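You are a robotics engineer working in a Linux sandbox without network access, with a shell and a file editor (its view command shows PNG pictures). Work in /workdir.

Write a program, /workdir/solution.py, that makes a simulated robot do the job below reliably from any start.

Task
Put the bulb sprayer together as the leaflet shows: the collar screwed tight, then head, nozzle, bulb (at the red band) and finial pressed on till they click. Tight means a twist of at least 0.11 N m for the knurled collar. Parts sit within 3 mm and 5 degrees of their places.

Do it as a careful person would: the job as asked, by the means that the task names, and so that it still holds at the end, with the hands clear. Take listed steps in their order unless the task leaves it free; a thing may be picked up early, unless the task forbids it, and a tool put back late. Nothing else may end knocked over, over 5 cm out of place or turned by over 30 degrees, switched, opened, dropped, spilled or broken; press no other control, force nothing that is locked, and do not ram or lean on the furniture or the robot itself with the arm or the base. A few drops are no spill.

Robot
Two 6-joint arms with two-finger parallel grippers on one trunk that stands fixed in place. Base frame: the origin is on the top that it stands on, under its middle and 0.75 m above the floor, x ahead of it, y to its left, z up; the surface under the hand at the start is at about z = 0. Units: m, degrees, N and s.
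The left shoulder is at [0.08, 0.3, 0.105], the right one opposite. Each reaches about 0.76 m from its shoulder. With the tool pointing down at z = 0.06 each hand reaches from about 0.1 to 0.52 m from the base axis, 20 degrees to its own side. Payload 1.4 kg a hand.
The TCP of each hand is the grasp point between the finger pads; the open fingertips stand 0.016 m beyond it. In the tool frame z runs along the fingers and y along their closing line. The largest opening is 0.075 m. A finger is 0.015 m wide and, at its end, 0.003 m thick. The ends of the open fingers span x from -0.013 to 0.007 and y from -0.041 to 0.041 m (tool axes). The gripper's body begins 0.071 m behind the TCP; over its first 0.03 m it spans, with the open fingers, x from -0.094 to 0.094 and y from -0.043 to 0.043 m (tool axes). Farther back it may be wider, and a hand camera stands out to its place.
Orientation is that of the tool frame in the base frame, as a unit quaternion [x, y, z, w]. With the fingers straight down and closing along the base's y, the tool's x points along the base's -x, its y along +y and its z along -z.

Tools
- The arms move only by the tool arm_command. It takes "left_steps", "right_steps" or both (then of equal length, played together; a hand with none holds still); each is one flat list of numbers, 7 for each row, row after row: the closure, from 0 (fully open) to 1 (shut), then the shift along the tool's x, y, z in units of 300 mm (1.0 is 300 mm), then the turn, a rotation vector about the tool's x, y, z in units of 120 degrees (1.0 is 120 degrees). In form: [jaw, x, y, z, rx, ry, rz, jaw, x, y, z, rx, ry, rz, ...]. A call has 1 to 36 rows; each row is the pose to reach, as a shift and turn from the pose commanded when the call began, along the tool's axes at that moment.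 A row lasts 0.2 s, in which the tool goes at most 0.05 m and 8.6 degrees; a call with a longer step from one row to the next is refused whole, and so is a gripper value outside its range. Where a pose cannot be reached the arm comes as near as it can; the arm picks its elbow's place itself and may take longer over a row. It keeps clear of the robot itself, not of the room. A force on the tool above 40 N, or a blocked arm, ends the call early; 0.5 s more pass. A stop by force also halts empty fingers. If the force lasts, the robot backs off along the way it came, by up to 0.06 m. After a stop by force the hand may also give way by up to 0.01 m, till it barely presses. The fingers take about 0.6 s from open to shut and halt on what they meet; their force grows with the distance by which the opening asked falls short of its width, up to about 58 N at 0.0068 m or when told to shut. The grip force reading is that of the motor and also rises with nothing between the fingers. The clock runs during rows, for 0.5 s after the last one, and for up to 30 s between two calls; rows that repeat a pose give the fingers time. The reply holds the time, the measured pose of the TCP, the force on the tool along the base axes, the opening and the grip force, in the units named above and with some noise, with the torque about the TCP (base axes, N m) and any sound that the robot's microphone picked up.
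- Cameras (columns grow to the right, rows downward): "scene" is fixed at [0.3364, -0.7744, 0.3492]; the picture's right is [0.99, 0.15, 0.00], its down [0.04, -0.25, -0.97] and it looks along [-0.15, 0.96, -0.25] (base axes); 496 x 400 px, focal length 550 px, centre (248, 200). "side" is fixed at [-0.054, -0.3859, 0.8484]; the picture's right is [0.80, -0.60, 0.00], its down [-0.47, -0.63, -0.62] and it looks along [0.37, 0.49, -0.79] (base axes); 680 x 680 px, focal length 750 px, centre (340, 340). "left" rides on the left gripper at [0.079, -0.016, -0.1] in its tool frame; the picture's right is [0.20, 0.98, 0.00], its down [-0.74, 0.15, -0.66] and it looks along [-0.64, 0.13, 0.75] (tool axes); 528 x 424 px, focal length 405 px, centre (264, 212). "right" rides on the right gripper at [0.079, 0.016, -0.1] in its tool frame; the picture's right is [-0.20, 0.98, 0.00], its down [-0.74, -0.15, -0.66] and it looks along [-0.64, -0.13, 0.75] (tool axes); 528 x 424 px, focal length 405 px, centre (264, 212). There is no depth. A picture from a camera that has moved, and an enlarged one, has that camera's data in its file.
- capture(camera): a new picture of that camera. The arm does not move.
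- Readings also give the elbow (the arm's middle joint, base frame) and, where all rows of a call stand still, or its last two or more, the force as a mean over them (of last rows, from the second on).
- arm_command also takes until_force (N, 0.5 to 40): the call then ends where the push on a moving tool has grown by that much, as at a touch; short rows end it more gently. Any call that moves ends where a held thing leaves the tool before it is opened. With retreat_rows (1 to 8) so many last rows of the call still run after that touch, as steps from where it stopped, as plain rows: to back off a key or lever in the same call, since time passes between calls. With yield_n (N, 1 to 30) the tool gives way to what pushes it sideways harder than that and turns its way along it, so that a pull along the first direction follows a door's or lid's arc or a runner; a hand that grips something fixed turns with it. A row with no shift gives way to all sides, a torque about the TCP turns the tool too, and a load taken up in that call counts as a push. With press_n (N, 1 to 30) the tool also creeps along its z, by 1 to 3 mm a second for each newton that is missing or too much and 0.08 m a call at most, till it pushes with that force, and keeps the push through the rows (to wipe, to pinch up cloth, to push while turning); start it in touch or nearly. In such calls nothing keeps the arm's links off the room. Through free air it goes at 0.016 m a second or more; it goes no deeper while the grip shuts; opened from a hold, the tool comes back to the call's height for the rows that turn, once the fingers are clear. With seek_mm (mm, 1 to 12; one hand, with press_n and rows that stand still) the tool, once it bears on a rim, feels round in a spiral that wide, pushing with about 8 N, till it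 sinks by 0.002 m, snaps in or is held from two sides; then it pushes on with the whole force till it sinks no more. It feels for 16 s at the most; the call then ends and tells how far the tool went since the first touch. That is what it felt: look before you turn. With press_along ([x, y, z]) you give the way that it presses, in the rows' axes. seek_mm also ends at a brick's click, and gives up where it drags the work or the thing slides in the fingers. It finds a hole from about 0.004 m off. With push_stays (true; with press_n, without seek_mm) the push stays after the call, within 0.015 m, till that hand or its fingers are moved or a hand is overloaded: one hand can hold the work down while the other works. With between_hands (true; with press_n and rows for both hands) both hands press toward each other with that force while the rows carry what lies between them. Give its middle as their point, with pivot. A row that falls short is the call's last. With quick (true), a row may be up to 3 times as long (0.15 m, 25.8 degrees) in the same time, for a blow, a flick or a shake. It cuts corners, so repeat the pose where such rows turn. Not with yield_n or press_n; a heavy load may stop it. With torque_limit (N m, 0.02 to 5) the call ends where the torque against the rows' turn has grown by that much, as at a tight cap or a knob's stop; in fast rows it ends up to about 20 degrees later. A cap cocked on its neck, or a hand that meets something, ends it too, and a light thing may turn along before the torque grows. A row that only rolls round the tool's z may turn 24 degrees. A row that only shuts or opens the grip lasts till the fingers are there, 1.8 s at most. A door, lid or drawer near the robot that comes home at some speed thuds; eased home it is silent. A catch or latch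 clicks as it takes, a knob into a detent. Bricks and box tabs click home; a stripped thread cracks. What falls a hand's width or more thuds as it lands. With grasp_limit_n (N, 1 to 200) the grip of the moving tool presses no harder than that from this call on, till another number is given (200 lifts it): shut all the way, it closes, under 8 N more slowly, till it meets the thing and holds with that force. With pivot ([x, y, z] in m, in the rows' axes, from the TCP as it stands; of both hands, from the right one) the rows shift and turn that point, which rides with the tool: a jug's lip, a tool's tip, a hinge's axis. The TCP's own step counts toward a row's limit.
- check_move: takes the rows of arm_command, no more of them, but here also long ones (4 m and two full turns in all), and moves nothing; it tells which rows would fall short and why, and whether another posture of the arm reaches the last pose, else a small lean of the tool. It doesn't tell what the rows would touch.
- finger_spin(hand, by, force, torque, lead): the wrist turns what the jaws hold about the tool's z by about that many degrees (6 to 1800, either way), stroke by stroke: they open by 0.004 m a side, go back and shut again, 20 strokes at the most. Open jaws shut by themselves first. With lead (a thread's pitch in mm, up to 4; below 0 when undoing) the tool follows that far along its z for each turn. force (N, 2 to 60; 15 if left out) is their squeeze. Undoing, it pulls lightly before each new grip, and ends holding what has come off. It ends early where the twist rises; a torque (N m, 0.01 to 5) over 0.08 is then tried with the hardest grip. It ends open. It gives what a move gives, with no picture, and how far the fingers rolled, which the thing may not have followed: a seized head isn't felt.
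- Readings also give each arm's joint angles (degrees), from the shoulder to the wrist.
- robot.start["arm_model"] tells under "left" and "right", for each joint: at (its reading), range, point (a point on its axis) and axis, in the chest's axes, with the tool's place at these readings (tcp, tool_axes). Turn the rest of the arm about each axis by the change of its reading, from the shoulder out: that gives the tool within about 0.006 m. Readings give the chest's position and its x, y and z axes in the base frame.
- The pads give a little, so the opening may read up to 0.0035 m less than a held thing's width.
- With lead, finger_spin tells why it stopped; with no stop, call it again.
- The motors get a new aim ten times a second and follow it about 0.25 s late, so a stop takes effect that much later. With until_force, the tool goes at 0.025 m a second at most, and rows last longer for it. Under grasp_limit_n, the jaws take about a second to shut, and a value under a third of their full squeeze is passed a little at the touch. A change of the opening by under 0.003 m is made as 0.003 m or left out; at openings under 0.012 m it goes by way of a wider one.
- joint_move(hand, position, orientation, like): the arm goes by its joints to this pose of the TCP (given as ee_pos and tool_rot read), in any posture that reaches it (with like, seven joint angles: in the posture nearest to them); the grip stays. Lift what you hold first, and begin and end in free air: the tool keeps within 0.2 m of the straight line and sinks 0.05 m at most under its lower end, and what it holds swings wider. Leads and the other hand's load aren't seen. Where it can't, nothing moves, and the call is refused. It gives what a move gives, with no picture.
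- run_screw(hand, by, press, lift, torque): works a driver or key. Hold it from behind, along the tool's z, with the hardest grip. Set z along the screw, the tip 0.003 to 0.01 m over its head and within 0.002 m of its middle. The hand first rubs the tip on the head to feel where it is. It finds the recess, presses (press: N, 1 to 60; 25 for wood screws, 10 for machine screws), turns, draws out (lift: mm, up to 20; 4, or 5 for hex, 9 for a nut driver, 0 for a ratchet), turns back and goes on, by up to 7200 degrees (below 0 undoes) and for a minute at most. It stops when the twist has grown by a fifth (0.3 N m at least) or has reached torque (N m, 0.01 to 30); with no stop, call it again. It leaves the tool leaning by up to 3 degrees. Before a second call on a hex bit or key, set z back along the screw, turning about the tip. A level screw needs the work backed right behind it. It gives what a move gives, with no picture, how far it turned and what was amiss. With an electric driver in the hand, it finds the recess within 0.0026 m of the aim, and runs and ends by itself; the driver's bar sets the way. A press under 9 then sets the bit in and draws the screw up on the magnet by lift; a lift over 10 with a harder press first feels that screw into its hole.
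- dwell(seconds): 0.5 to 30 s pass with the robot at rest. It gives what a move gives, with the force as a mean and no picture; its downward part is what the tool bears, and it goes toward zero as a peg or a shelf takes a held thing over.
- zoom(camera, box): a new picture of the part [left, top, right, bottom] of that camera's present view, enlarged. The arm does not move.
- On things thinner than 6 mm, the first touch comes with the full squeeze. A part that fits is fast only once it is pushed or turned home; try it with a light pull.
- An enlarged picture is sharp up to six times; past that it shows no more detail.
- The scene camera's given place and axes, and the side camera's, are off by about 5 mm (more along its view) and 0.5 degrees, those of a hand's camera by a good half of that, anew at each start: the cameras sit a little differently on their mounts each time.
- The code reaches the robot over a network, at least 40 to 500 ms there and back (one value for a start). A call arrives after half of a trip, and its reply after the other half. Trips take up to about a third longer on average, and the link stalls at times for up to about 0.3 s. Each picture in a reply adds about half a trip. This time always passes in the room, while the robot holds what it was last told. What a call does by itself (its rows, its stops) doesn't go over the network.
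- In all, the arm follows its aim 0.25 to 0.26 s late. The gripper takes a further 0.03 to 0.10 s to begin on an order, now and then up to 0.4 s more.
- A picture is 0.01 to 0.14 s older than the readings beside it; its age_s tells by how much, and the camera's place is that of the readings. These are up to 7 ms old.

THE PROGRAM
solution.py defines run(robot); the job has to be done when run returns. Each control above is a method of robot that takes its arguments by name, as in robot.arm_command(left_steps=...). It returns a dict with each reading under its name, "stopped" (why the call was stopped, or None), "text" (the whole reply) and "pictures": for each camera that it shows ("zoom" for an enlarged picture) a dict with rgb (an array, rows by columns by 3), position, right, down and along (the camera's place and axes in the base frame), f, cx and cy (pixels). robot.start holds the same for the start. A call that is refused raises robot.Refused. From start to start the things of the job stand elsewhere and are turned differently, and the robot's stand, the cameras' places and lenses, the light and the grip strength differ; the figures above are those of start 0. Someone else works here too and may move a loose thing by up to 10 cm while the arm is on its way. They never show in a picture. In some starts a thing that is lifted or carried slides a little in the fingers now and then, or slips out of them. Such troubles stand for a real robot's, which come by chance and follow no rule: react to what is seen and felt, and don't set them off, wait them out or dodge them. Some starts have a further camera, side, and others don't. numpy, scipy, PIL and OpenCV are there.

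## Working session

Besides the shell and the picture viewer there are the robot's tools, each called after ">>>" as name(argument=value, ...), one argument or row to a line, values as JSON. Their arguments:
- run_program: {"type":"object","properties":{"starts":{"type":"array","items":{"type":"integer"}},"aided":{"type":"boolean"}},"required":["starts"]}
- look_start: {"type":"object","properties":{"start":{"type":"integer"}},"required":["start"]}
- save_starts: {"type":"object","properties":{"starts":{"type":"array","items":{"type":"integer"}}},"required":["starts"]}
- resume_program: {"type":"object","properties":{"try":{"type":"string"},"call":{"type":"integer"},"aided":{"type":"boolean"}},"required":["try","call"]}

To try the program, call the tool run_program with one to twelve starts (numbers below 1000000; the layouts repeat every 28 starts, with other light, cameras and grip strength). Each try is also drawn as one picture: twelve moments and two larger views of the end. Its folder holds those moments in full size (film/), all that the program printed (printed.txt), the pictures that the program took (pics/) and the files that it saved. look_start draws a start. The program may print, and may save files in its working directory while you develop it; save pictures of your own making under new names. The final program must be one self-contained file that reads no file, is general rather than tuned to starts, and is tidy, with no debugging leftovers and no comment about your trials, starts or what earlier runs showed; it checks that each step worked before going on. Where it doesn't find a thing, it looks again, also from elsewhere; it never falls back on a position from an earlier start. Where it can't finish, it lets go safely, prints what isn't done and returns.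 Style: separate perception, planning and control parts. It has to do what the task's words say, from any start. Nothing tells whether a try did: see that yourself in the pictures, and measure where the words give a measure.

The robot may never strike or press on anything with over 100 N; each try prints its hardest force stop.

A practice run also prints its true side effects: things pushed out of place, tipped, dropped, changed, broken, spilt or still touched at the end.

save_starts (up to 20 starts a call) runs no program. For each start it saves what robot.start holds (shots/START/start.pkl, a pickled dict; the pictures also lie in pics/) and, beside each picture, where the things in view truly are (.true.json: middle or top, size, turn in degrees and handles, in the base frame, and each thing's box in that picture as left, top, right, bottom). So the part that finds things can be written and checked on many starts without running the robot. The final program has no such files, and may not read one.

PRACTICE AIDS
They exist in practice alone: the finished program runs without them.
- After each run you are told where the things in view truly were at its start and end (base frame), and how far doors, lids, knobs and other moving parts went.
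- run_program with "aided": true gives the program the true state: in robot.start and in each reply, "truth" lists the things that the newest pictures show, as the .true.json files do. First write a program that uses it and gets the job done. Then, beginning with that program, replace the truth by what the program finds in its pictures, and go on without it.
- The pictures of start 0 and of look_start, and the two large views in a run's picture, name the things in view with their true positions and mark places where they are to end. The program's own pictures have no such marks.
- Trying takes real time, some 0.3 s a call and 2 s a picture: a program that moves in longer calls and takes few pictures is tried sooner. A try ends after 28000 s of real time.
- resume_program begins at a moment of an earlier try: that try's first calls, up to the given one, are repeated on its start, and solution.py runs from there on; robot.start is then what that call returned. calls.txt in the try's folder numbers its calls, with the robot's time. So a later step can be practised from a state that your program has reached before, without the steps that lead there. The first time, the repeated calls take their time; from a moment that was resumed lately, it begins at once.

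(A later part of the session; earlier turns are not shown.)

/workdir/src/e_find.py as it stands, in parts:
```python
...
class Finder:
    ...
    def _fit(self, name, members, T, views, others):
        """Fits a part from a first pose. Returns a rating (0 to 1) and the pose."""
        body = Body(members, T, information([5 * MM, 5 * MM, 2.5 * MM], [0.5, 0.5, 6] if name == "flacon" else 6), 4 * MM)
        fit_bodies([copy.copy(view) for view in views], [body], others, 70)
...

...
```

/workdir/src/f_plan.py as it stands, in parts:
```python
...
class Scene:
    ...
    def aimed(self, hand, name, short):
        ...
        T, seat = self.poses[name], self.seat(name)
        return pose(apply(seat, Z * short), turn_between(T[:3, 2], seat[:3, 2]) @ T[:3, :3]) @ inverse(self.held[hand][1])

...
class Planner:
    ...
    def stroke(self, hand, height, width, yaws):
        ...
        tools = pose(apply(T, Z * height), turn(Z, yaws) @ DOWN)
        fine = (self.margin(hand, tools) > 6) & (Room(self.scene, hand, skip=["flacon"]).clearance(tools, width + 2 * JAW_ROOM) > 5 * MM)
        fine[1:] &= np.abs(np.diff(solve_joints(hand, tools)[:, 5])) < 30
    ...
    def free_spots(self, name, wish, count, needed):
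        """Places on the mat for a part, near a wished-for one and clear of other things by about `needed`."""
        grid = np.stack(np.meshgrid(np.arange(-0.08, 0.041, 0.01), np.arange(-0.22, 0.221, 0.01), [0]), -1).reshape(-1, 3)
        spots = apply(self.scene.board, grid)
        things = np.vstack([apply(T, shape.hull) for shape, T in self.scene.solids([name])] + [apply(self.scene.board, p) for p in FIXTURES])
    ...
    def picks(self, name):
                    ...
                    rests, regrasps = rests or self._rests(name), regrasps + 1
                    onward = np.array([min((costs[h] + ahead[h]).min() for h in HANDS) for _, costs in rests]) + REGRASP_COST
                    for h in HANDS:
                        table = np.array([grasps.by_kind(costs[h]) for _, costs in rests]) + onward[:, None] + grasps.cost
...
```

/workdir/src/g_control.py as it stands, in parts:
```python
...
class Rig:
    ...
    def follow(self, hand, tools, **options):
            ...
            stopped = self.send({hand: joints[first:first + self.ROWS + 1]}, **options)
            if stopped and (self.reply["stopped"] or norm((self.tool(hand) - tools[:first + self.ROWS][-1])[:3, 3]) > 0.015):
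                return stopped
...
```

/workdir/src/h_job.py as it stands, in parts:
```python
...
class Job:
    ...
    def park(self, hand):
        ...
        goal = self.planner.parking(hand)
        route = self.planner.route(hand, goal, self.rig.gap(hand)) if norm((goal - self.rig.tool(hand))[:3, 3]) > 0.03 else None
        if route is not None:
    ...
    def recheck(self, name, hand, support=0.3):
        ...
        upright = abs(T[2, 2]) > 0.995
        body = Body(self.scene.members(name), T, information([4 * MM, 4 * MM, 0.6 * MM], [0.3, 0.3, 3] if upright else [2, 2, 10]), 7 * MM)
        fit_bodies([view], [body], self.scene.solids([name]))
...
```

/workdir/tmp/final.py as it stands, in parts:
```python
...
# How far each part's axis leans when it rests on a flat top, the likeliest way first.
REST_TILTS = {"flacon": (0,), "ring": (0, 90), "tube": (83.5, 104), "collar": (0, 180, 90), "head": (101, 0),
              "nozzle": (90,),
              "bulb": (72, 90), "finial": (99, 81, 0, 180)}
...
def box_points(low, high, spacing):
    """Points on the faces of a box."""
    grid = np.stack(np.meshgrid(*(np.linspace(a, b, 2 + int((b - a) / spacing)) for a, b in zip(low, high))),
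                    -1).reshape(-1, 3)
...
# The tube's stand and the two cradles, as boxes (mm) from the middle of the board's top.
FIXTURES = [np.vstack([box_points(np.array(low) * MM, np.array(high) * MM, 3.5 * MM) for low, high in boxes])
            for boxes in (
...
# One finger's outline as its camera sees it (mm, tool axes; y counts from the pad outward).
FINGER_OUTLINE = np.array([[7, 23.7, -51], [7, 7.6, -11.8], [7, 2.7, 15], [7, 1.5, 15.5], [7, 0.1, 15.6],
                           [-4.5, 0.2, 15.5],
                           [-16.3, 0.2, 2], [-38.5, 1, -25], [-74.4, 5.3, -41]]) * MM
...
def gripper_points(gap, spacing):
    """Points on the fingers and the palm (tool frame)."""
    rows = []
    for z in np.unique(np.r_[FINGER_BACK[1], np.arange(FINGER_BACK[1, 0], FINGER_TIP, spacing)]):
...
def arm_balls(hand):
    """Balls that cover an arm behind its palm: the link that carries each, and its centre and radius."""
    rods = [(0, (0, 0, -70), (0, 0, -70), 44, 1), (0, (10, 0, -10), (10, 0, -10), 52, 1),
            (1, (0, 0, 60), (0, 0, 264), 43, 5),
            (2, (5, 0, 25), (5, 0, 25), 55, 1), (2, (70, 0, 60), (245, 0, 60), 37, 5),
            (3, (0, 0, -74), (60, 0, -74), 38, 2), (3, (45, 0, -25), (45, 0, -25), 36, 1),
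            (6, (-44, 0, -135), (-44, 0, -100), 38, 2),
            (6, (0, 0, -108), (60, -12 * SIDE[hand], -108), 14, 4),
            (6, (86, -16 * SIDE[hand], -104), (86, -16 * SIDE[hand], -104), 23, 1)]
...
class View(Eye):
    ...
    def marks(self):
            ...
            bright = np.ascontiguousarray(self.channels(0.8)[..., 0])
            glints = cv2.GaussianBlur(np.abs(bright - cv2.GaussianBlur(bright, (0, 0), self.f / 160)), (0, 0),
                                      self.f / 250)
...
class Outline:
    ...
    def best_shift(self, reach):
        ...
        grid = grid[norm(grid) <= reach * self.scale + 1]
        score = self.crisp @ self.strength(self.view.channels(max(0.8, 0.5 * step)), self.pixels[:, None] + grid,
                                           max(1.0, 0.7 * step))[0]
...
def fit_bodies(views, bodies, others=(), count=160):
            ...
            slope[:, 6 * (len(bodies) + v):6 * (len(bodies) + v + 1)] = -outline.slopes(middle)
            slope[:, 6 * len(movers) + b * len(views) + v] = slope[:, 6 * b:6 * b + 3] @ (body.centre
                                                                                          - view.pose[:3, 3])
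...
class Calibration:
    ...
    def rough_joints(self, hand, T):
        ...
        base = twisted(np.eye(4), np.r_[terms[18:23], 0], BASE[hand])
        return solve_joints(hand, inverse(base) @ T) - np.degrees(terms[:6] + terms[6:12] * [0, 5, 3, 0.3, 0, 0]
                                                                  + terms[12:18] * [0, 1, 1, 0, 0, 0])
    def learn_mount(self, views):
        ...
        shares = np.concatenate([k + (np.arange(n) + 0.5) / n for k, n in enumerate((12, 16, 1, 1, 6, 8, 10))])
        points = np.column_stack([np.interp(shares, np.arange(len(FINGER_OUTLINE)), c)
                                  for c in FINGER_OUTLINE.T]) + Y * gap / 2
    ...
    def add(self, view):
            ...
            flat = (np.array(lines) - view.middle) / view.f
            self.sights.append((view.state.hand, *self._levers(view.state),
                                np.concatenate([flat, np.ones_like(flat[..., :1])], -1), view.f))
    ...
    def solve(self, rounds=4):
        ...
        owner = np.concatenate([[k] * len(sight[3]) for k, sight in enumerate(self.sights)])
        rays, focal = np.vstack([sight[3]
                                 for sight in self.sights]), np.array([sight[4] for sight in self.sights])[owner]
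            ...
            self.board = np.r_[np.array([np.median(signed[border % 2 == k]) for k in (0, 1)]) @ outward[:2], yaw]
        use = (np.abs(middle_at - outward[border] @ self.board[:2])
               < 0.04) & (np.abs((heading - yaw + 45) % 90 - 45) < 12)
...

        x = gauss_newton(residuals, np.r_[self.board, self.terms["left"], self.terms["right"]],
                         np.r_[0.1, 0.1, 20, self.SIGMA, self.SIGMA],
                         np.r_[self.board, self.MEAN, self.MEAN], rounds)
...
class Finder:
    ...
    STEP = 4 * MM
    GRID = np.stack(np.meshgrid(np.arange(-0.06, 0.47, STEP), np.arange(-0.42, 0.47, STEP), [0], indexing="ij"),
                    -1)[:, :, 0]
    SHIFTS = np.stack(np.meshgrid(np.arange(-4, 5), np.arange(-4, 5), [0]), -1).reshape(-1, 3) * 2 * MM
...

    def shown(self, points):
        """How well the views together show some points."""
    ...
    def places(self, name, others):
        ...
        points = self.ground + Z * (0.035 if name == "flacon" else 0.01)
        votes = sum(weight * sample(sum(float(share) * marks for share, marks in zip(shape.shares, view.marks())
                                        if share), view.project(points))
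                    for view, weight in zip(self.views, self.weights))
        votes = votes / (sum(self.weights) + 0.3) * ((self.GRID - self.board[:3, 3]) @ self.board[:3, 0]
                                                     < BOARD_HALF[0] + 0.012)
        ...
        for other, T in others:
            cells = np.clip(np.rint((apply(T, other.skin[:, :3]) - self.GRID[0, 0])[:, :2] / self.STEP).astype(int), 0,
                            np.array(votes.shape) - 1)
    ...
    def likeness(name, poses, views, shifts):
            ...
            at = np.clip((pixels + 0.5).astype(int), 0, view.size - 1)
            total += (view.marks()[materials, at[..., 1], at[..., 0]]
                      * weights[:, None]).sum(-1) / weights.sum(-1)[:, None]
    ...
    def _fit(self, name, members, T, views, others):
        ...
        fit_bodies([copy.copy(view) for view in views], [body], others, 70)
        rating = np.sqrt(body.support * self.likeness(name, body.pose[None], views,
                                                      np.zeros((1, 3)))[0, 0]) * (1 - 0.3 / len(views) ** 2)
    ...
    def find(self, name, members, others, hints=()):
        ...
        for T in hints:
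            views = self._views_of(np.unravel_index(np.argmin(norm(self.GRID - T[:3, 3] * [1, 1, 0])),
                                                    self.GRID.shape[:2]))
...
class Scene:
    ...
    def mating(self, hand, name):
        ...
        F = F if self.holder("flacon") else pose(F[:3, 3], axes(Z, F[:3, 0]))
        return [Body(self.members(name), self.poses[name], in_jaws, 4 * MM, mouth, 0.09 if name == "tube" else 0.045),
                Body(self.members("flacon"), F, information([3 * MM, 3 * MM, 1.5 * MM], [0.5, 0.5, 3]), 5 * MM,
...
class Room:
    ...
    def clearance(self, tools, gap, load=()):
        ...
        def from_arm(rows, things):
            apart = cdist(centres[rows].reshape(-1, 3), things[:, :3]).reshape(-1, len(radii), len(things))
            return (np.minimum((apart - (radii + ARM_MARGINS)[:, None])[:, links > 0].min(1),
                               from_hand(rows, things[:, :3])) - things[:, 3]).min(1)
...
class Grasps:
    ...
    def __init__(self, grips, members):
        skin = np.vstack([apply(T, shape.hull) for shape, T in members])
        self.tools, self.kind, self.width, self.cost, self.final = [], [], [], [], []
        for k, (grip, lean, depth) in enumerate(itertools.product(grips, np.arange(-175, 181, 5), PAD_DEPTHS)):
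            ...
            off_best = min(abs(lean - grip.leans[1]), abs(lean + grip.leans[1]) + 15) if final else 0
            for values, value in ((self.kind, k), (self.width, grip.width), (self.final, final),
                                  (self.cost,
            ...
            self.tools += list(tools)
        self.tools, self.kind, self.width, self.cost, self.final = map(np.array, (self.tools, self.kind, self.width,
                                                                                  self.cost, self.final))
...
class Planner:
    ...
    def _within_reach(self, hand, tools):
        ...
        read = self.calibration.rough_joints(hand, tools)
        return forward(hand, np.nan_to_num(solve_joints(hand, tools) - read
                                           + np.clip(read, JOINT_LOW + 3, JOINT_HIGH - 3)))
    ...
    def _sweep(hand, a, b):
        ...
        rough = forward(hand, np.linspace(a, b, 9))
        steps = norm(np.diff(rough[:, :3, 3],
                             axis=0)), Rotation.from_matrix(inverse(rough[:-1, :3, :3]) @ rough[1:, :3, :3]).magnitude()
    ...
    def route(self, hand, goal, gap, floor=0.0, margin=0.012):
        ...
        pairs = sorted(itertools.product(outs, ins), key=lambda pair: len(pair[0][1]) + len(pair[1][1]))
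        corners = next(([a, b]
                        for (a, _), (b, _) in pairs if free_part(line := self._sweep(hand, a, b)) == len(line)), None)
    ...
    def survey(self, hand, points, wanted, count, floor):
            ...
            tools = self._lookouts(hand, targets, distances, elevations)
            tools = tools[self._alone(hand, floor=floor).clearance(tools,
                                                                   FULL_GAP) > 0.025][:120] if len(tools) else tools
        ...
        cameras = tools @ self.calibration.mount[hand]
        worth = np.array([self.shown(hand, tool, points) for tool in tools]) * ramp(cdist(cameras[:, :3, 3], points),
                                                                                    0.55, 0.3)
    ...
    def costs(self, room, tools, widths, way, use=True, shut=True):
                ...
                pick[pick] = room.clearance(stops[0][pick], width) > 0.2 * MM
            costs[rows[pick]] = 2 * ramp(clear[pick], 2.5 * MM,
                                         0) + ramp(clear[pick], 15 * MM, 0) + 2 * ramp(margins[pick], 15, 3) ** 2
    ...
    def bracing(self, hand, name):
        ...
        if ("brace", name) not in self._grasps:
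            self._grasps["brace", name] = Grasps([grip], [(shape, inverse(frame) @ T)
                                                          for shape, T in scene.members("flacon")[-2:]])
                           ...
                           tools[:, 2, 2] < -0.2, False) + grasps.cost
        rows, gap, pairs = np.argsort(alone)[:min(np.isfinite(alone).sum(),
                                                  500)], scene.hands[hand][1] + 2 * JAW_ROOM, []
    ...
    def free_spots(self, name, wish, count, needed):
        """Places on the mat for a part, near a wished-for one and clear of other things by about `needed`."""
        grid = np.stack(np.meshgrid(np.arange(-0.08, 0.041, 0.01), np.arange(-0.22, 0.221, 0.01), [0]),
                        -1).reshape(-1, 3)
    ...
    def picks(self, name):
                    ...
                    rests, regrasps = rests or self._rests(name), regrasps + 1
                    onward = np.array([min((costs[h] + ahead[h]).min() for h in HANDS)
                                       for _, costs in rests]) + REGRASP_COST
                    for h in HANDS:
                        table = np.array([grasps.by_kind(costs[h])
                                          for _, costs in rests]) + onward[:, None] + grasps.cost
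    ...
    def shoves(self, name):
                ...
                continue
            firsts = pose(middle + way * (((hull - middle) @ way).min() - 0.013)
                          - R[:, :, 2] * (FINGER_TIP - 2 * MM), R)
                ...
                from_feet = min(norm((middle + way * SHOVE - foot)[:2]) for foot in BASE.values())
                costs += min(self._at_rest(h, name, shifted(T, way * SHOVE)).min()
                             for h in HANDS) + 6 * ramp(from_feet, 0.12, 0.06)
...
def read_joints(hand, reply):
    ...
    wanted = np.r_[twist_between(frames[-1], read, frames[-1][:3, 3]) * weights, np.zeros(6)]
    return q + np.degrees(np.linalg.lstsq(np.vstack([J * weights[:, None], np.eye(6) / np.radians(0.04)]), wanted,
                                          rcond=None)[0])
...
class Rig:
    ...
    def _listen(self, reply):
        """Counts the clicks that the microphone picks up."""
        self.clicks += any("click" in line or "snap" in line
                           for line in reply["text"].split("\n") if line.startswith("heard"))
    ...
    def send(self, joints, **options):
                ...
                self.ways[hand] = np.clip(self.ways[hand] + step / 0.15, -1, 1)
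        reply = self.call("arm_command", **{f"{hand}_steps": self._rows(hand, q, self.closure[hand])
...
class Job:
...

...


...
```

```bash
cd /workdir; python3 - <<'E'
import sys,re,glob; sys.path.insert(0,'tmp')
def rep(start,new,lines=1):
    """replace the statement that begins with `start` (so many lines) by `new`, indented as it was"""
    hits=[(f,i) for f in sorted(glob.glob('src/*.py')) for i,l in enumerate(open(f).read().split('\n')) if l.strip().startswith(start)]
    assert len(hits)==1,(start,hits)
    f,i=hits[0]; L=open(f).read().split('\n'); pad=L[i][:len(L[i])-len(L[i].lstrip())]
    L[i:i+lines]=[pad+l for l in new.split('\n')]; open(f,'w').write('\n'.join(L))
rep('REST_TILTS = ','''REST_TILTS = {"flacon": (0,), "ring": (0, 90), "tube": (83.5, 104), "collar": (0, 180, 90), "head": (101, 0),
              "nozzle": (90,), "bulb": (72, 90), "finial": (99, 81, 0, 180)}''',2)
rep('grid = np.stack(np.meshgrid(*(np.linspace(a, b','''ticks = [np.linspace(a, b, 2 + int((b - a) / spacing)) for a, b in zip(low, high)]
grid = np.stack(np.meshgrid(*ticks), -1).reshape(-1, 3)''')
rep('FIXTURES = ','''FIXTURE_BOXES = [[((42, 207, 0), (48, 213, 56)), ((42, 227, 0), (48, 233, 56)), ((33, 208, 56), (57, 232, 63))],
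                 [((-55, -218, 0), (-35, -212, 11)), ((-55, -209, 0), (-35, -205, 7.5))],
                 [((55, -162.5, 0), (75, -154.5, 17)), ((53, -206, 0), (77, -186, 4))]]
FIXTURES = [np.vstack([box_points(np.array(low) * MM, np.array(high) * MM, 3.5 * MM) for low, high in boxes])
            for boxes in FIXTURE_BOXES]''',4)
rep('FINGER_OUTLINE = ','''FINGER_OUTLINE = np.array([[7, 23.7, -51], [7, 7.6, -11.8], [7, 2.7, 15], [7, 1.5, 15.5], [7, 0.1, 15.6],
                           [-4.5, 0.2, 15.5], [-16.3, 0.2, 2], [-38.5, 1, -25], [-74.4, 5.3, -41]]) * MM''',2)
rep('rods = [(0, (0, 0, -70)','''rods = [(0, (0, 0, -70), (0, 0, -70), 44, 1), (0, (10, 0, -10), (10, 0, -10), 52, 1),
        (1, (0, 0, 60), (0, 0, 264), 43, 5),
        (2, (5, 0, 25), (5, 0, 25), 55, 1), (2, (70, 0, 60), (245, 0, 60), 37, 5),
        (3, (0, 0, -74), (60, 0, -74), 38, 2), (3, (45, 0, -25), (45, 0, -25), 36, 1),
        (6, (-44, 0, -135), (-44, 0, -100), 38, 2), (6, (0, 0, -108), (60, -12 * SIDE[hand], -108), 14, 4),
        (6, (86, -16 * SIDE[hand], -104), (86, -16 * SIDE[hand], -104), 23, 1)]''',4)
rep('glints = cv2.GaussianBlur(np.abs','''detail = np.abs(bright - cv2.GaussianBlur(bright, (0, 0), self.f / 160))
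glints = cv2.GaussianBlur(detail, (0, 0), self.f / 250)''')
rep('score = self.crisp @ self.strength','''image = self.view.channels(max(0.8, 0.5 * step))
score = self.crisp @ self.strength(image, self.pixels[:, None] + grid, max(1.0, 0.7 * step))[0]''')
rep('slope[:, 6 * len(movers) + b','''ray = body.centre - view.pose[:3, 3]
slope[:, 6 * len(movers) + b * len(views) + v] = slope[:, 6 * b:6 * b + 3] @ ray''')
rep('return solve_joints(hand, inverse(base) @ T)','''errors = terms[:6] + terms[6:12] * [0, 5, 3, 0.3, 0, 0] + terms[12:18] * [0, 1, 1, 0, 0, 0]
return solve_joints(hand, inverse(base) @ T) - np.degrees(errors)''')
rep('points = np.column_stack([np.interp(shares','''corners = np.arange(len(FINGER_OUTLINE))
points = np.column_stack([np.interp(shares, corners, c) for c in FINGER_OUTLINE.T]) + Y * gap / 2''')
rep('self.sights.append(','''rays = np.concatenate([flat, np.ones_like(flat[..., :1])], -1)
self.sights.append((view.state.hand, *self._levers(view.state), rays, view.f))''')
rep('rays, focal = np.vstack','''rays = np.vstack([sight[3] for sight in self.sights])
focal = np.array([sight[4] for sight in self.sights])[owner]''')
rep('use = (np.abs(middle_at','''use = np.abs(middle_at - outward[border] @ self.board[:2]) < 0.04
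use &= np.abs((heading - yaw + 45) % 90 - 45) < 12''')
rep('x = gauss_newton(residuals, np.r_[self.board','''x = gauss_newton(residuals, np.r_[self.board, self.terms["left"], self.terms["right"]],
                 np.r_[0.1, 0.1, 20, self.SIGMA, self.SIGMA], np.r_[self.board, self.MEAN, self.MEAN], rounds)''',2)
rep('GRID = np.stack(np.meshgrid(np.arange(-0.06','''GRID = np.stack(np.meshgrid(np.arange(-0.06, 0.47, STEP), np.arange(-0.42, 0.47, STEP), [0],
                            indexing="ij"), -1)[:, :, 0]''')
rep('def shown(self, points):','''def _cells(self, points):
    """The rows and columns of the grid in which points lie."""
    cells = np.rint((points - self.GRID[0, 0])[:, :2] / self.STEP).astype(int)
    return tuple(np.clip(cells, 0, np.array(self.GRID.shape[:2]) - 1).T)

def shown(self, points):
    """How well the views together show some points."""
    return sum((weight[self._cells(points)] for weight in self.weights), np.zeros(len(points)))''',4)
rep('cells = np.clip(np.rint((apply(T, other.skin','''taken[self._cells(apply(T, other.skin[:, :3]))] = 1''',2)
rep('votes = sum(weight * sample(','''votes = 0
for view, weight in zip(self.views, self.weights):
    looks = sum(float(share) * marks for share, marks in zip(shape.shares, view.marks()) if share)
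    votes = votes + weight * sample(looks, view.project(points))''',2)
rep('votes = votes / (sum(self.weights)','''before_easel = (self.GRID - self.board[:3, 3]) @ self.board[:3, 0] < BOARD_HALF[0] + 0.012
votes = votes / (sum(self.weights) + 0.3) * before_easel''')
rep('total += (view.marks()','''marks = view.marks()[materials, at[..., 1], at[..., 0]]
total += (marks * weights[:, None]).sum(-1) / weights.sum(-1)[:, None]''')
rep('body = Body(members, T, information([5','''known = information([5 * MM, 5 * MM, 2.5 * MM], [0.5, 0.5, 6] if name == "flacon" else 6)
body = Body(members, T, known, 4 * MM)''')
rep('rating = np.sqrt(body.support','''likeness = self.likeness(name, body.pose[None], views, np.zeros((1, 3)))[0, 0]
rating = np.sqrt(body.support * likeness) * (1 - 0.3 / len(views) ** 2)''')
rep('views = self._views_of(np.unravel_index','''nearest = np.argmin(norm(self.GRID - T[:3, 3] * [1, 1, 0]))
views = self._views_of(np.unravel_index(nearest, self.GRID.shape[:2]))''')
rep('return pose(apply(seat, Z * short), turn_between','''in_line = pose(apply(seat, Z * short), turn_between(T[:3, 2], seat[:3, 2]) @ T[:3, :3])
return in_line @ inverse(self.held[hand][1])''')
rep('return [Body(self.members(name), self.poses[name]','''on_mat = information([3 * MM, 3 * MM, 1.5 * MM], [0.5, 0.5, 3])
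return [Body(self.members(name), self.poses[name], in_jaws, 4 * MM, mouth, 0.09 if name == "tube" else 0.045),
        Body(self.members("flacon"), F, on_mat, 5 * MM, mouth, 0.026)]''',2)
rep('return (np.minimum((apart','''from_links = (apart - (radii + ARM_MARGINS)[:, None])[:, links > 0].min(1)
return (np.minimum(from_links, from_hand(rows, things[:, :3])) - things[:, 3]).min(1)''')
rep('self.tools, self.kind, self.width, self.cost, self.final = [], []','rows = []')
rep('for values, value in ((self.kind','''cost = off_best / 25 + (depth / PAD_DEPTHS[-1]) ** 2 + 0.3 * (grip is not grips[0])
rows += [(tool, k, grip.width, cost, final) for tool in tools]''',4)
rep('self.tools, self.kind, self.width, self.cost, self.final = map','self.tools, self.kind, self.width, self.cost, self.final = map(np.array, zip(*rows))')
rep('return forward(hand, np.nan_to_num(solve_joints(hand, tools) - read','''joints = solve_joints(hand, tools) - read + np.clip(read, JOINT_LOW + 3, JOINT_HIGH - 3)
return forward(hand, np.nan_to_num(joints))''')
rep('steps = norm(np.diff(rough','''shifts = norm(np.diff(rough[:, :3, 3], axis=0))
turns = Rotation.from_matrix(inverse(rough[:-1, :3, :3]) @ rough[1:, :3, :3]).magnitude()
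return np.linspace(a, b, int(8 * max(shifts.max() / 0.025, np.degrees(turns.max()) / 7)) + 2)[1:]''',2)
rep('corners = next(([a, b]','''direct = ([a, b] for (a, _), (b, _) in pairs if free_part(line := self._sweep(hand, a, b)) == len(line))
corners = next(direct, None) or self._search(hand, [q for q, _ in outs], [q for q, _ in ins], free_part)''',2)
rep('tools = tools[self._alone(hand, floor=floor)','''if len(tools):
    tools = tools[self._alone(hand, floor=floor).clearance(tools, FULL_GAP) > 0.025][:120]''')
rep('worth = np.array([self.shown(hand','''nearness = ramp(cdist(cameras[:, :3, 3], points), 0.55, 0.3)
worth = np.array([self.shown(hand, tool, points) for tool in tools]) * nearness''')
rep('costs[rows[pick]] = 2','''costs[rows[pick]] = (2 * ramp(clear[pick], 2.5 * MM, 0) + ramp(clear[pick], 15 * MM, 0)
                     + 2 * ramp(margins[pick], 15, 3) ** 2)''')
rep('self._grasps["brace", name] = ','''newest = [(shape, inverse(frame) @ T) for shape, T in scene.members("flacon")[-2:]]
self._grasps["brace", name] = Grasps([grip], newest)''')
rep('rows, gap, pairs = ','''rows = np.argsort(alone)[:min(np.isfinite(alone).sum(), 500)]
gap, pairs = scene.hands[hand][1] + 2 * JAW_ROOM, []''')
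rep('fine = (self.margin(hand, tools) > 6)','''clear = Room(self.scene, hand, skip=["flacon"]).clearance(tools, width + 2 * JAW_ROOM)
fine = (self.margin(hand, tools) > 6) & (clear > 5 * MM)''')
rep('grid = np.stack(np.meshgrid(np.arange(-0.08','''grid = np.stack(np.meshgrid(np.arange(-0.08, 0.041, 0.01), np.arange(-0.22, 0.221, 0.01), [0]), -1)
spots = apply(self.scene.board, grid.reshape(-1, 3))''',2)
rep('onward = np.array([min(','''onward = np.array([min((costs[h] + ahead[h]).min() for h in HANDS) for _, costs in rests])
onward += REGRASP_COST''')
rep('table = np.array([grasps.by_kind','''laying = np.array([grasps.by_kind(costs[h]) for _, costs in rests])
table = laying + onward[:, None] + grasps.cost
lays[h] = np.where(table.min(0) < ahead[h], table.argmin(0), lays[h])
ahead[h] = np.minimum(table.min(0), ahead[h])''',2)
rep('firsts = pose(middle + way','''behind = middle + way * (((hull - middle) @ way).min() - 0.013)
firsts = pose(behind - R[:, :, 2] * (FINGER_TIP - 2 * MM), R)''')
rep('costs += min(self._at_rest(h, name, shifted','''taking = min(self._at_rest(h, name, shifted(T, way * SHOVE)).min() for h in HANDS)
costs += taking + 6 * ramp(from_feet, 0.12, 0.06)''')
rep('return q + np.degrees(np.linalg.lstsq','''slopes = np.vstack([J * weights[:, None], np.eye(6) / np.radians(0.04)])
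return q + np.degrees(np.linalg.lstsq(slopes, wanted, rcond=None)[0])''')
rep('self.clicks += any(','''sounds = [line for line in reply["text"].split("\\n") if line.startswith("heard")]
self.clicks += any("click" in sound or "snap" in sound for sound in sounds)''')
rep('reply = self.call("arm_command"','''steps = {f"{hand}_steps": self._rows(hand, q, self.closure[hand]) for hand, q in joints.items()}
reply = self.call("arm_command", **steps, **options)''')
rep('if stopped and (self.reply["stopped"] or norm','''missed = norm((self.tool(hand) - tools[:first + self.ROWS][-1])[:3, 3]) > 0.015
if stopped and (self.reply["stopped"] or missed):''')
rep('route = self.planner.route(hand, goal, self.rig.gap(hand)) if norm','''away = norm((goal - self.rig.tool(hand))[:3, 3]) > 0.03
route = self.planner.route(hand, goal, self.rig.gap(hand)) if away else None''')
rep('hints = [last] *','''hints = [last, scene.seat(name)] if last is not None and name in SEATS else []''')
rep('views += self.scan(hand, points, (0.01','''own_side = 0.01 + ramp(points[:, 1] * SIDE[hand], -0.16, -0.06)
views += self.scan(hand, points, own_side / (0.3 + finder.shown(points)), count)''')
rep('body = Body(self.scene.members(name), T, information([4','''known = information([4 * MM, 4 * MM, 0.6 * MM], [0.3, 0.3, 3] if upright else [2, 2, 10])
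body = Body(self.scene.members(name), T, known, 7 * MM)''')
rep('if self.admits(pick.hand, shifted(','''descent = shifted(np.array([tool] * 3), np.outer([STANDOFF, STANDOFF / 2, -2 * MM], Z))
if self.admits(pick.hand, descent, pick.width + 2 * JAW_ROOM):''')
rep('self.travel(pick.hand, line_between(','''tool = self.rig.tool(pick.hand)
self.travel(pick.hand, line_between(tool, shifted(tool, axis * (TRAVEL[name] + HOVER))))''')
rep('self.rig.straight(hand, shifted(self.rig.tool(hand), -self.scene.seat','''goal = shifted(self.rig.tool(hand), -self.scene.seat(name)[:3, 2] * way)
self.rig.straight(hand, goal, step=5 * MM, until_force=8)''')
rep('self.scene.held[hand] = "flacon", inverse(self.rig.tool(hand)) @ pose','''standing = pose(self.scene.poses["flacon"][:3, 3], F[:3, :3])
self.scene.held[hand] = "flacon", inverse(self.rig.tool(hand)) @ standing''')
rep('for step in [functools.partial(self.regroup','''parks = [functools.partial(self.park, hand) for hand in HANDS]
for step in [functools.partial(self.regroup, False)] * 2 + parks * 2:''')
rep('STEPS = [("finding','''STEPS = [("finding the parts", Job.survey),
         ("the ring", Job.fit, "ring"),
         ("the dip tube", Job.fit, "tube"),
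         ("the collar", Job.fit, "collar"),
         ("tightening the collar", Job.tighten, "collar"),
         ("the head", Job.fit, "head"),
         ("the nozzle", Job.fit, "nozzle"),
         ("the bulb", Job.fit, "bulb"),
         ("the finial", Job.fit, "finial")]''',3)
for f in glob.glob('src/*.py'):
    s=open(f).read(); open(f,'w').write(re.sub(r'[ ]+\n','\n',s))
E
python3 dev/wrap.py 34; wc -l tmp/final.py; python3 - <<'E'
import ast,glob,difflib
def norm(s):
    t=ast.parse(s)
    for n in ast.walk(t):
        if isinstance(n,(ast.FunctionDef,ast.ClassDef,ast.Module)) and ast.get_docstring(n) and len(n.body)>1: n.body=n.body[1:]
    return ast.unparse(t).split('\n')
old=''.join(open(f).read() for f in sorted(glob.glob('/workdir/tmp/src_b043/[a-z]_*.py')))
open('/workdir/tmp/old.py','w').write(old)
for l in difflib.unified_diff(norm(old),norm(open('/workdir/tmp/final.py').read()),lineterm='',n=0):
    print(l[:1]+l[1:].strip()[:230] if not l.startswith('@@') else '')
E
```

```text
2500 tmp/final.py
---
+++

-
-def rod(radius, low, high, material=NONE, placed=np.eye(4)):
-return Lathe([(0, low, material), (radius, low, material), (radius, high, material), (0, high, NONE)], placed)

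-grid = np.stack(np.meshgrid(*(np.linspace(a, b, 2 + int((b - a) / spacing)) for a, b in zip(low, high))), -1).reshape(-1, 3)
+ticks = [np.linspace(a, b, 2 + int((b - a) / spacing)) for a, b in zip(low, high)]
+grid = np.stack(np.meshgrid(*ticks), -1).reshape(-1, 3)

-FIXTURES = [np.vstack([box_points(np.array(low) * MM, np.array(high) * MM, 3.5 * MM) for low, high in boxes]) for boxes in ([((42, 207, 0), (48, 213, 56)), ((42, 227, 0), (48, 233, 56)), ((33, 208, 56), (57, 232, 63))], [((-55, -2
+FIXTURE_BOXES = [[((42, 207, 0), (48, 213, 56)), ((42, 227, 0), (48, 233, 56)), ((33, 208, 56), (57, 232, 63))], [((-55, -218, 0), (-35, -212, 11)), ((-55, -209, 0), (-35, -205, 7.5))], [((55, -162.5, 0), (75, -154.5, 17)), ((53, 
+FIXTURES = [np.vstack([box_points(np.array(low) * MM, np.array(high) * MM, 3.5 * MM) for low, high in boxes]) for boxes in FIXTURE_BOXES]

-rows = np.vstack([np.column_stack([np.full(count, link), np.linspace(a, b, count) * MM, np.full(count, radius * MM)]) for link, a, b, radius, count in rods])
+rows = np.vstack([np.column_stack([np.full(n, link), np.linspace(a, b, n) * MM, np.full(n, radius * MM)]) for link, a, b, radius, n in rods])

-
-def rays(self, pixels):
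-flat = (np.asarray(pixels, float) - self.middle) / self.f
-return np.concatenate([flat, np.ones_like(flat[..., :1])], -1) @ self.pose[:3, :3].T
-
-def on_level(self, pixels, height):
-rays = self.rays(pixels)
-return self.pose[:3, 3] + rays * (height - self.pose[2, 3]) / np.minimum(rays[..., 2:], -0.001)

-glints = cv2.GaussianBlur(np.abs(bright - cv2.GaussianBlur(bright, (0, 0), self.f / 160)), (0, 0), self.f / 250)
+detail = np.abs(bright - cv2.GaussianBlur(bright, (0, 0), self.f / 160))
+glints = cv2.GaussianBlur(detail, (0, 0), self.f / 250)

-score = self.crisp @ self.strength(self.view.channels(max(0.8, 0.5 * step)), self.pixels[:, None] + grid, max(1.0, 0.7 * step))[0]
+image = self.view.channels(max(0.8, 0.5 * step))
+score = self.crisp @ self.strength(image, self.pixels[:, None] + grid, max(1.0, 0.7 * step))[0]

-slope[:, 6 * len(movers) + b * len(views) + v] = slope[:, 6 * b:6 * b + 3] @ (body.centre - view.pose[:3, 3])
+ray = body.centre - view.pose[:3, 3]
+slope[:, 6 * len(movers) + b * len(views) + v] = slope[:, 6 * b:6 * b + 3] @ ray

-return solve_joints(hand, inverse(base) @ T) - np.degrees(terms[:6] + terms[6:12] * [0, 5, 3, 0.3, 0, 0] + terms[12:18] * [0, 1, 1, 0, 0, 0])
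+errors = terms[:6] + terms[6:12] * [0, 5, 3, 0.3, 0, 0] + terms[12:18] * [0, 1, 1, 0, 0, 0]
+return solve_joints(hand, inverse(base) @ T) - np.degrees(errors)

-points = np.column_stack([np.interp(shares, np.arange(len(FINGER_OUTLINE)), c) for c in FINGER_OUTLINE.T]) + Y * gap / 2
+corners = np.arange(len(FINGER_OUTLINE))
+points = np.column_stack([np.interp(shares, corners, c) for c in FINGER_OUTLINE.T]) + Y * gap / 2

-self.sights.append((view.state.hand, *self._levers(view.state), np.concatenate([flat, np.ones_like(flat[..., :1])], -1), view.f))
+rays = np.concatenate([flat, np.ones_like(flat[..., :1])], -1)
+self.sights.append((view.state.hand, *self._levers(view.state), rays, view.f))

-rays, focal = (np.vstack([sight[3] for sight in self.sights]), np.array([sight[4] for sight in self.sights])[owner])
+rays = np.vstack([sight[3] for sight in self.sights])
+focal = np.array([sight[4] for sight in self.sights])[owner]

-use = (np.abs(middle_at - outward[border] @ self.board[:2]) < 0.04) & (np.abs((heading - yaw + 45) % 90 - 45) < 12)
+use = np.abs(middle_at - outward[border] @ self.board[:2]) < 0.04
+use &= np.abs((heading - yaw + 45) % 90 - 45) < 12

+def _cells(self, points):
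+cells = np.rint((points - self.GRID[0, 0])[:, :2] / self.STEP).astype(int)
+return tuple(np.clip(cells, 0, np.array(self.GRID.shape[:2]) - 1).T)
+

-cells = np.clip(np.rint((points - self.GRID[0, 0])[:, :2] / self.STEP).astype(int), 0, np.array(self.GRID.shape[:2]) - 1)
-return sum((weight[cells[:, 0], cells[:, 1]] for weight in self.weights), np.zeros(len(points)))
+return sum((weight[self._cells(points)] for weight in self.weights), np.zeros(len(points)))

-votes = sum((weight * sample(sum((float(share) * marks for share, marks in zip(shape.shares, view.marks()) if share)), view.project(points)) for view, weight in zip(self.views, self.weights)))
-votes = votes / (sum(self.weights) + 0.3) * ((self.GRID - self.board[:3, 3]) @ self.board[:3, 0] < BOARD_HALF[0] + 0.012)
+votes = 0
+for view, weight in zip(self.views, self.weights):
+looks = sum((float(share) * marks for share, marks in zip(shape.shares, view.marks()) if share))
+votes = votes + weight * sample(looks, view.project(points))
+before_easel = (self.GRID - self.board[:3, 3]) @ self.board[:3, 0] < BOARD_HALF[0] + 0.012
+votes = votes / (sum(self.weights) + 0.3) * before_easel

-cells = np.clip(np.rint((apply(T, other.skin[:, :3]) - self.GRID[0, 0])[:, :2] / self.STEP).astype(int), 0, np.array(votes.shape) - 1)
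-taken[cells[:, 0], cells[:, 1]] = 1
+taken[self._cells(apply(T, other.skin[:, :3]))] = 1

-pixels = view.project(points).astype(np.float32)[:, None] + (view.project(middle + shifts) - view.project(middle)).astype(np.float32)[:, None]
+moves = (view.project(middle + shifts) - view.project(middle)).astype(np.float32)
+pixels = view.project(points).astype(np.float32)[:, None] + moves[:, None]

-total += (view.marks()[materials, at[..., 1], at[..., 0]] * weights[:, None]).sum(-1) / weights.sum(-1)[:, None]
+marks = view.marks()[materials, at[..., 1], at[..., 0]]
+total += (marks * weights[:, None]).sum(-1) / weights.sum(-1)[:, None]

-body = Body(members, T, information([5 * MM, 5 * MM, 2.5 * MM], [0.5, 0.5, 6] if name == 'flacon' else 6), 4 * MM)
+known = information([5 * MM, 5 * MM, 2.5 * MM], [0.5, 0.5, 6] if name == 'flacon' else 6)
+body = Body(members, T, known, 4 * MM)

-rating = np.sqrt(body.support * self.likeness(name, body.pose[None], views, np.zeros((1, 3)))[0, 0]) * (1 - 0.3 / len(views) ** 2)
+likeness = self.likeness(name, body.pose[None], views, np.zeros((1, 3)))[0, 0]
+rating = np.sqrt(body.support * likeness) * (1 - 0.3 / len(views) ** 2)

-views = self._views_of(np.unravel_index(np.argmin(norm(self.GRID - T[:3, 3] * [1, 1, 0])), self.GRID.shape[:2]))
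+nearest = np.argmin(norm(self.GRID - T[:3, 3] * [1, 1, 0]))
+views = self._views_of(np.unravel_index(nearest, self.GRID.shape[:2]))

-return pose(apply(seat, Z * short), turn_between(T[:3, 2], seat[:3, 2]) @ T[:3, :3]) @ inverse(self.held[hand][1])
+in_line = pose(apply(seat, Z * short), turn_between(T[:3, 2], seat[:3, 2]) @ T[:3, :3])
+return in_line @ inverse(self.held[hand][1])

-return [Body(self.members(name), self.poses[name], in_jaws, 4 * MM, mouth, 0.09 if name == 'tube' else 0.045), Body(self.members('flacon'), F, information([3 * MM, 3 * MM, 1.5 * MM], [0.5, 0.5, 3]), 5 * MM, mouth, 0.026)]
+on_mat = information([3 * MM, 3 * MM, 1.5 * MM], [0.5, 0.5, 3])
+return [Body(self.members(name), self.poses[name], in_jaws, 4 * MM, mouth, 0.09 if name == 'tube' else 0.045), Body(self.members('flacon'), F, on_mat, 5 * MM, mouth, 0.026)]

-return (np.minimum((apart - (radii + ARM_MARGINS)[:, None])[:, links > 0].min(1), from_hand(rows, things[:, :3])) - things[:, 3]).min(1)
+from_links = (apart - (radii + ARM_MARGINS)[:, None])[:, links > 0].min(1)
+return (np.minimum(from_links, from_hand(rows, things[:, :3])) - things[:, 3]).min(1)

-FRONT, FRONT_TOLERANCE, REGRASP_COST = (195.0, 20.0, 3.0)
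+FRONT, FRONT_TOLERANCE = (195.0, 20.0)
+REGRASP_COST = 3.0

-self.tools, self.kind, self.width, self.cost, self.final = ([], [], [], [], [])
+rows = []

-for values, value in ((self.kind, k), (self.width, grip.width), (self.final, final), (self.cost, off_best / 25 + (depth / PAD_DEPTHS[-1]) ** 2 + 0.3 * (grip is not grips[0]))):
-values += [value] * len(tools)
-self.tools += list(tools)
-self.tools, self.kind, self.width, self.cost, self.final = map(np.array, (self.tools, self.kind, self.width, self.cost, self.final))
+cost = off_best / 25 + (depth / PAD_DEPTHS[-1]) ** 2 + 0.3 * (grip is not grips[0])
+rows += [(tool, k, grip.width, cost, final) for tool in tools]
+self.tools, self.kind, self.width, self.cost, self.final = map(np.array, zip(*rows))

-return forward(hand, np.nan_to_num(solve_joints(hand, tools) - read + np.clip(read, JOINT_LOW + 3, JOINT_HIGH - 3)))
+joints = solve_joints(hand, tools) - read + np.clip(read, JOINT_LOW + 3, JOINT_HIGH - 3)
+return forward(hand, np.nan_to_num(joints))

-steps = (norm(np.diff(rough[:, :3, 3], axis=0)), Rotation.from_matrix(inverse(rough[:-1, :3, :3]) @ rough[1:, :3, :3]).magnitude())
-return np.linspace(a, b, int(8 * max(steps[0].max() / 0.025, np.degrees(steps[1].max()) / 7)) + 2)[1:]
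+shifts = norm(np.diff(rough[:, :3, 3], axis=0))
+turns = Rotation.from_matrix(inverse(rough[:-1, :3, :3]) @ rough[1:, :3, :3]).magnitude()
+return np.linspace(a, b, int(8 * max(shifts.max() / 0.025, np.degrees(turns.max()) / 7)) + 2)[1:]

-corners = next(([a, b] for (a, _), (b, _) in pairs if free_part((line := self._sweep(hand, a, b))) == len(line)), None)
-corners = corners or self._search(hand, [q for q, _ in outs], [q for q, _ in ins], free_part)
+direct = ([a, b] for (a, _), (b, _) in pairs if free_part((line := self._sweep(hand, a, b))) == len(line))
+corners = next(direct, None) or self._search(hand, [q for q, _ in outs], [q for q, _ in ins], free_part)

-tools = tools[self._alone(hand, floor=floor).clearance(tools, FULL_GAP) > 0.025][:120] if len(tools) else tools
+if len(tools):
+tools = tools[self._alone(hand, floor=floor).clearance(tools, FULL_GAP) > 0.025][:120]

-worth = np.array([self.shown(hand, tool, points) for tool in tools]) * ramp(cdist(cameras[:, :3, 3], points), 0.55, 0.3)
+nearness = ramp(cdist(cameras[:, :3, 3], points), 0.55, 0.3)
+worth = np.array([self.shown(hand, tool, points) for tool in tools]) * nearness

-ordered.append(chosen.pop(np.argmin([np.abs(solve_joints(hand, T) - solve_joints(hand, ordered[-1])).max() for T in chosen])))
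+swings = [np.abs(solve_joints(hand, T) - solve_joints(hand, ordered[-1])).max() for T in chosen]
+ordered.append(chosen.pop(np.argmin(swings)))

-return grasps.by_kind(np.min([self.costs(room, seat @ pose(0 * Z, turn(Z, yaw)) @ grasps.tools, grasps.width, way, grasps.final) for yaw in yaws], axis=0))
+seated = [seat @ pose(0 * Z, turn(Z, yaw)) @ grasps.tools for yaw in yaws]
+costs = [self.costs(room, tools, grasps.width, way, grasps.final) for tools in seated]
+return grasps.by_kind(np.min(costs, axis=0))

-self._grasps['brace', name] = Grasps([grip], [(shape, inverse(frame) @ T) for shape, T in scene.members('flacon')[-2:]])
+newest = [(shape, inverse(frame) @ T) for shape, T in scene.members('flacon')[-2:]]
+self._grasps['brace', name] = Grasps([grip], newest)

-rows, gap, pairs = (np.argsort(alone)[:min(np.isfinite(alone).sum(), 500)], scene.hands[hand][1] + 2 * JAW_ROOM, [])
+rows = np.argsort(alone)[:min(np.isfinite(alone).sum(), 500)]
+gap, pairs = (scene.hands[hand][1] + 2 * JAW_ROOM, [])

-fine = (self.margin(hand, tools) > 6) & (Room(self.scene, hand, skip=['flacon']).clearance(tools, width + 2 * JAW_ROOM) > 5 * MM)
+clear = Room(self.scene, hand, skip=['flacon']).clearance(tools, width + 2 * JAW_ROOM)
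+fine = (self.margin(hand, tools) > 6) & (clear > 5 * MM)

-grid = np.stack(np.meshgrid(np.arange(-0.08, 0.041, 0.01), np.arange(-0.22, 0.221, 0.01), [0]), -1).reshape(-1, 3)
-spots = apply(self.scene.board, grid)
+grid = np.stack(np.meshgrid(np.arange(-0.08, 0.041, 0.01), np.arange(-0.22, 0.221, 0.01), [0]), -1)
+spots = apply(self.scene.board, grid.reshape(-1, 3))

-onward = np.array([min(((costs[h] + ahead[h]).min() for h in HANDS)) for _, costs in rests]) + REGRASP_COST
+onward = np.array([min(((costs[h] + ahead[h]).min() for h in HANDS)) for _, costs in rests])
+onward += REGRASP_COST

-table = np.array([grasps.by_kind(costs[h]) for _, costs in rests]) + onward[:, None] + grasps.cost
-lays[h], ahead[h] = (np.where(table.min(0) < ahead[h], table.argmin(0), lays[h]), np.minimum(table.min(0), ahead[h]))
+laying = np.array([grasps.by_kind(costs[h]) for _, costs in rests])
+table = laying + onward[:, None] + grasps.cost
+lays[h] = np.where(table.min(0) < ahead[h], table.argmin(0), lays[h])
+ahead[h] = np.minimum(table.min(0), ahead[h])

-firsts = pose(middle + way * (((hull - middle) @ way).min() - 0.013) - R[:, :, 2] * (FINGER_TIP - 2 * MM), R)
+behind = middle + way * (((hull - middle) @ way).min() - 0.013)
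+firsts = pose(behind - R[:, :, 2] * (FINGER_TIP - 2 * MM), R)

-costs += min((self._at_rest(h, name, shifted(T, way * SHOVE)).min() for h in HANDS)) + 6 * ramp(from_feet, 0.12, 0.06)
+taking = min((self._at_rest(h, name, shifted(T, way * SHOVE)).min() for h in HANDS))
+costs += taking + 6 * ramp(from_feet, 0.12, 0.06)

-return q + np.degrees(np.linalg.lstsq(np.vstack([J * weights[:, None], np.eye(6) / np.radians(0.04)]), wanted, rcond=None)[0])
+slopes = np.vstack([J * weights[:, None], np.eye(6) / np.radians(0.04)])
+return q + np.degrees(np.linalg.lstsq(slopes, wanted, rcond=None)[0])

-self.clicks += any(('click' in line or 'snap' in line for line in reply['text'].split('\n') if line.startswith('heard')))
+sounds = [line for line in reply['text'].split('\n') if line.startswith('heard')]
+self.clicks += any(('click' in sound or 'snap' in sound for sound in sounds))

-reply = self.call('arm_command', **{f'{hand}_steps': self._rows(hand, q, self.closure[hand]) for hand, q in joints.items()}, **options)
+steps = {f'{hand}_steps': self._rows(hand, q, self.closure[hand]) for hand, q in joints.items()}
+reply = self.call('arm_command', **steps, **options)

-if stopped and (self.reply['stopped'] or norm((self.tool(hand) - tools[:first + self.ROWS][-1])[:3, 3]) > 0.015):
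+missed = norm((self.tool(hand) - tools[:first + self.ROWS][-1])[:3, 3]) > 0.015
+if stopped and (self.reply['stopped'] or missed):

-route = self.planner.route(hand, goal, self.rig.gap(hand)) if norm((goal - self.rig.tool(hand))[:3, 3]) > 0.03 else None
+away = norm((goal - self.rig.tool(hand))[:3, 3]) > 0.03
+route = self.planner.route(hand, goal, self.rig.gap(hand)) if away else None

-hints = [last] * (last is not None and name != 'flacon') + ([scene.seat(name)] if name in SEATS and last is not None else [])
+hints = [last, scene.seat(name)] if last is not None and name in SEATS else []

-views += self.scan(hand, points, (0.01 + ramp(points[:, 1] * SIDE[hand], -0.16, -0.06)) / (0.3 + finder.shown(points)), count)
+own_side = 0.01 + ramp(points[:, 1] * SIDE[hand], -0.16, -0.06)
+views += self.scan(hand, points, own_side / (0.3 + finder.shown(points)), count)

-body = Body(self.scene.members(name), T, information([4 * MM, 4 * MM, 0.6 * MM], [0.3, 0.3, 3] if upright else [2, 2, 10]), 7 * MM)
+known = information([4 * MM, 4 * MM, 0.6 * MM], [0.3, 0.3, 3] if upright else [2, 2, 10])
+body = Body(self.scene.members(name), T, known, 7 * MM)

-if self.planner.room(hand).clearance(before, FULL_GAP)[0] < 8 * MM or not self.admits(hand, [before, shifted(before, -way * 0.01)], FULL_GAP):
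+cramped = self.planner.room(hand).clearance(before, FULL_GAP)[0] < 8 * MM
+if cramped or not self.admits(hand, [before, shifted(before, -way * 0.01)], FULL_GAP):

-if self.admits(pick.hand, shifted(np.array([tool] * 3), np.outer([STANDOFF, STANDOFF / 2, -2 * MM], Z)), pick.width + 2 * JAW_ROOM):
+descent = shifted(np.array([tool] * 3), np.outer([STANDOFF, STANDOFF / 2, -2 * MM], Z))
+if self.admits(pick.hand, descent, pick.width + 2 * JAW_ROOM):

-self.travel(pick.hand, line_between(self.rig.tool(pick.hand), shifted(self.rig.tool(pick.hand), axis * (TRAVEL[name] + HOVER))))
+tool = self.rig.tool(pick.hand)
+self.travel(pick.hand, line_between(tool, shifted(tool, axis * (TRAVEL[name] + HOVER))))

-for hand, (name, _) in list(scene.held.items()):
+for hand in list(scene.held):

-self.rig.straight(hand, shifted(self.rig.tool(hand), -self.scene.seat(name)[:3, 2] * way), step=5 * MM, until_force=8)
+goal = shifted(self.rig.tool(hand), -self.scene.seat(name)[:3, 2] * way)
+self.rig.straight(hand, goal, step=5 * MM, until_force=8)

-self.scene.held[hand] = ('flacon', inverse(self.rig.tool(hand)) @ pose(self.scene.poses['flacon'][:3, 3], F[:3, :3]))
+standing = pose(self.scene.poses['flacon'][:3, 3], F[:3, :3])
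+self.scene.held[hand] = ('flacon', inverse(self.rig.tool(hand)) @ standing)

-elif name != 'flacon' and norm(scene.short_of_seat(name)[:2]) < 6 * MM and (scene.short_of_seat(name)[2] < TRAVEL[name] + 4 * MM):
-self.slide(hand, name, scene.short_of_seat(name)[2] - TRAVEL[name] - HOVER)
+elif name != 'flacon':
+off = scene.short_of_seat(name)
+if norm(off[:2]) < 6 * MM and off[2] < TRAVEL[name] + 4 * MM:
+self.slide(hand, name, off[2] - TRAVEL[name] - HOVER)

-for step in [functools.partial(self.regroup, False)] * 2 + [functools.partial(self.park, hand) for hand in HANDS * 2]:
+parks = [functools.partial(self.park, hand) for hand in HANDS]
+for step in [functools.partial(self.regroup, False)] * 2 + parks * 2:
```

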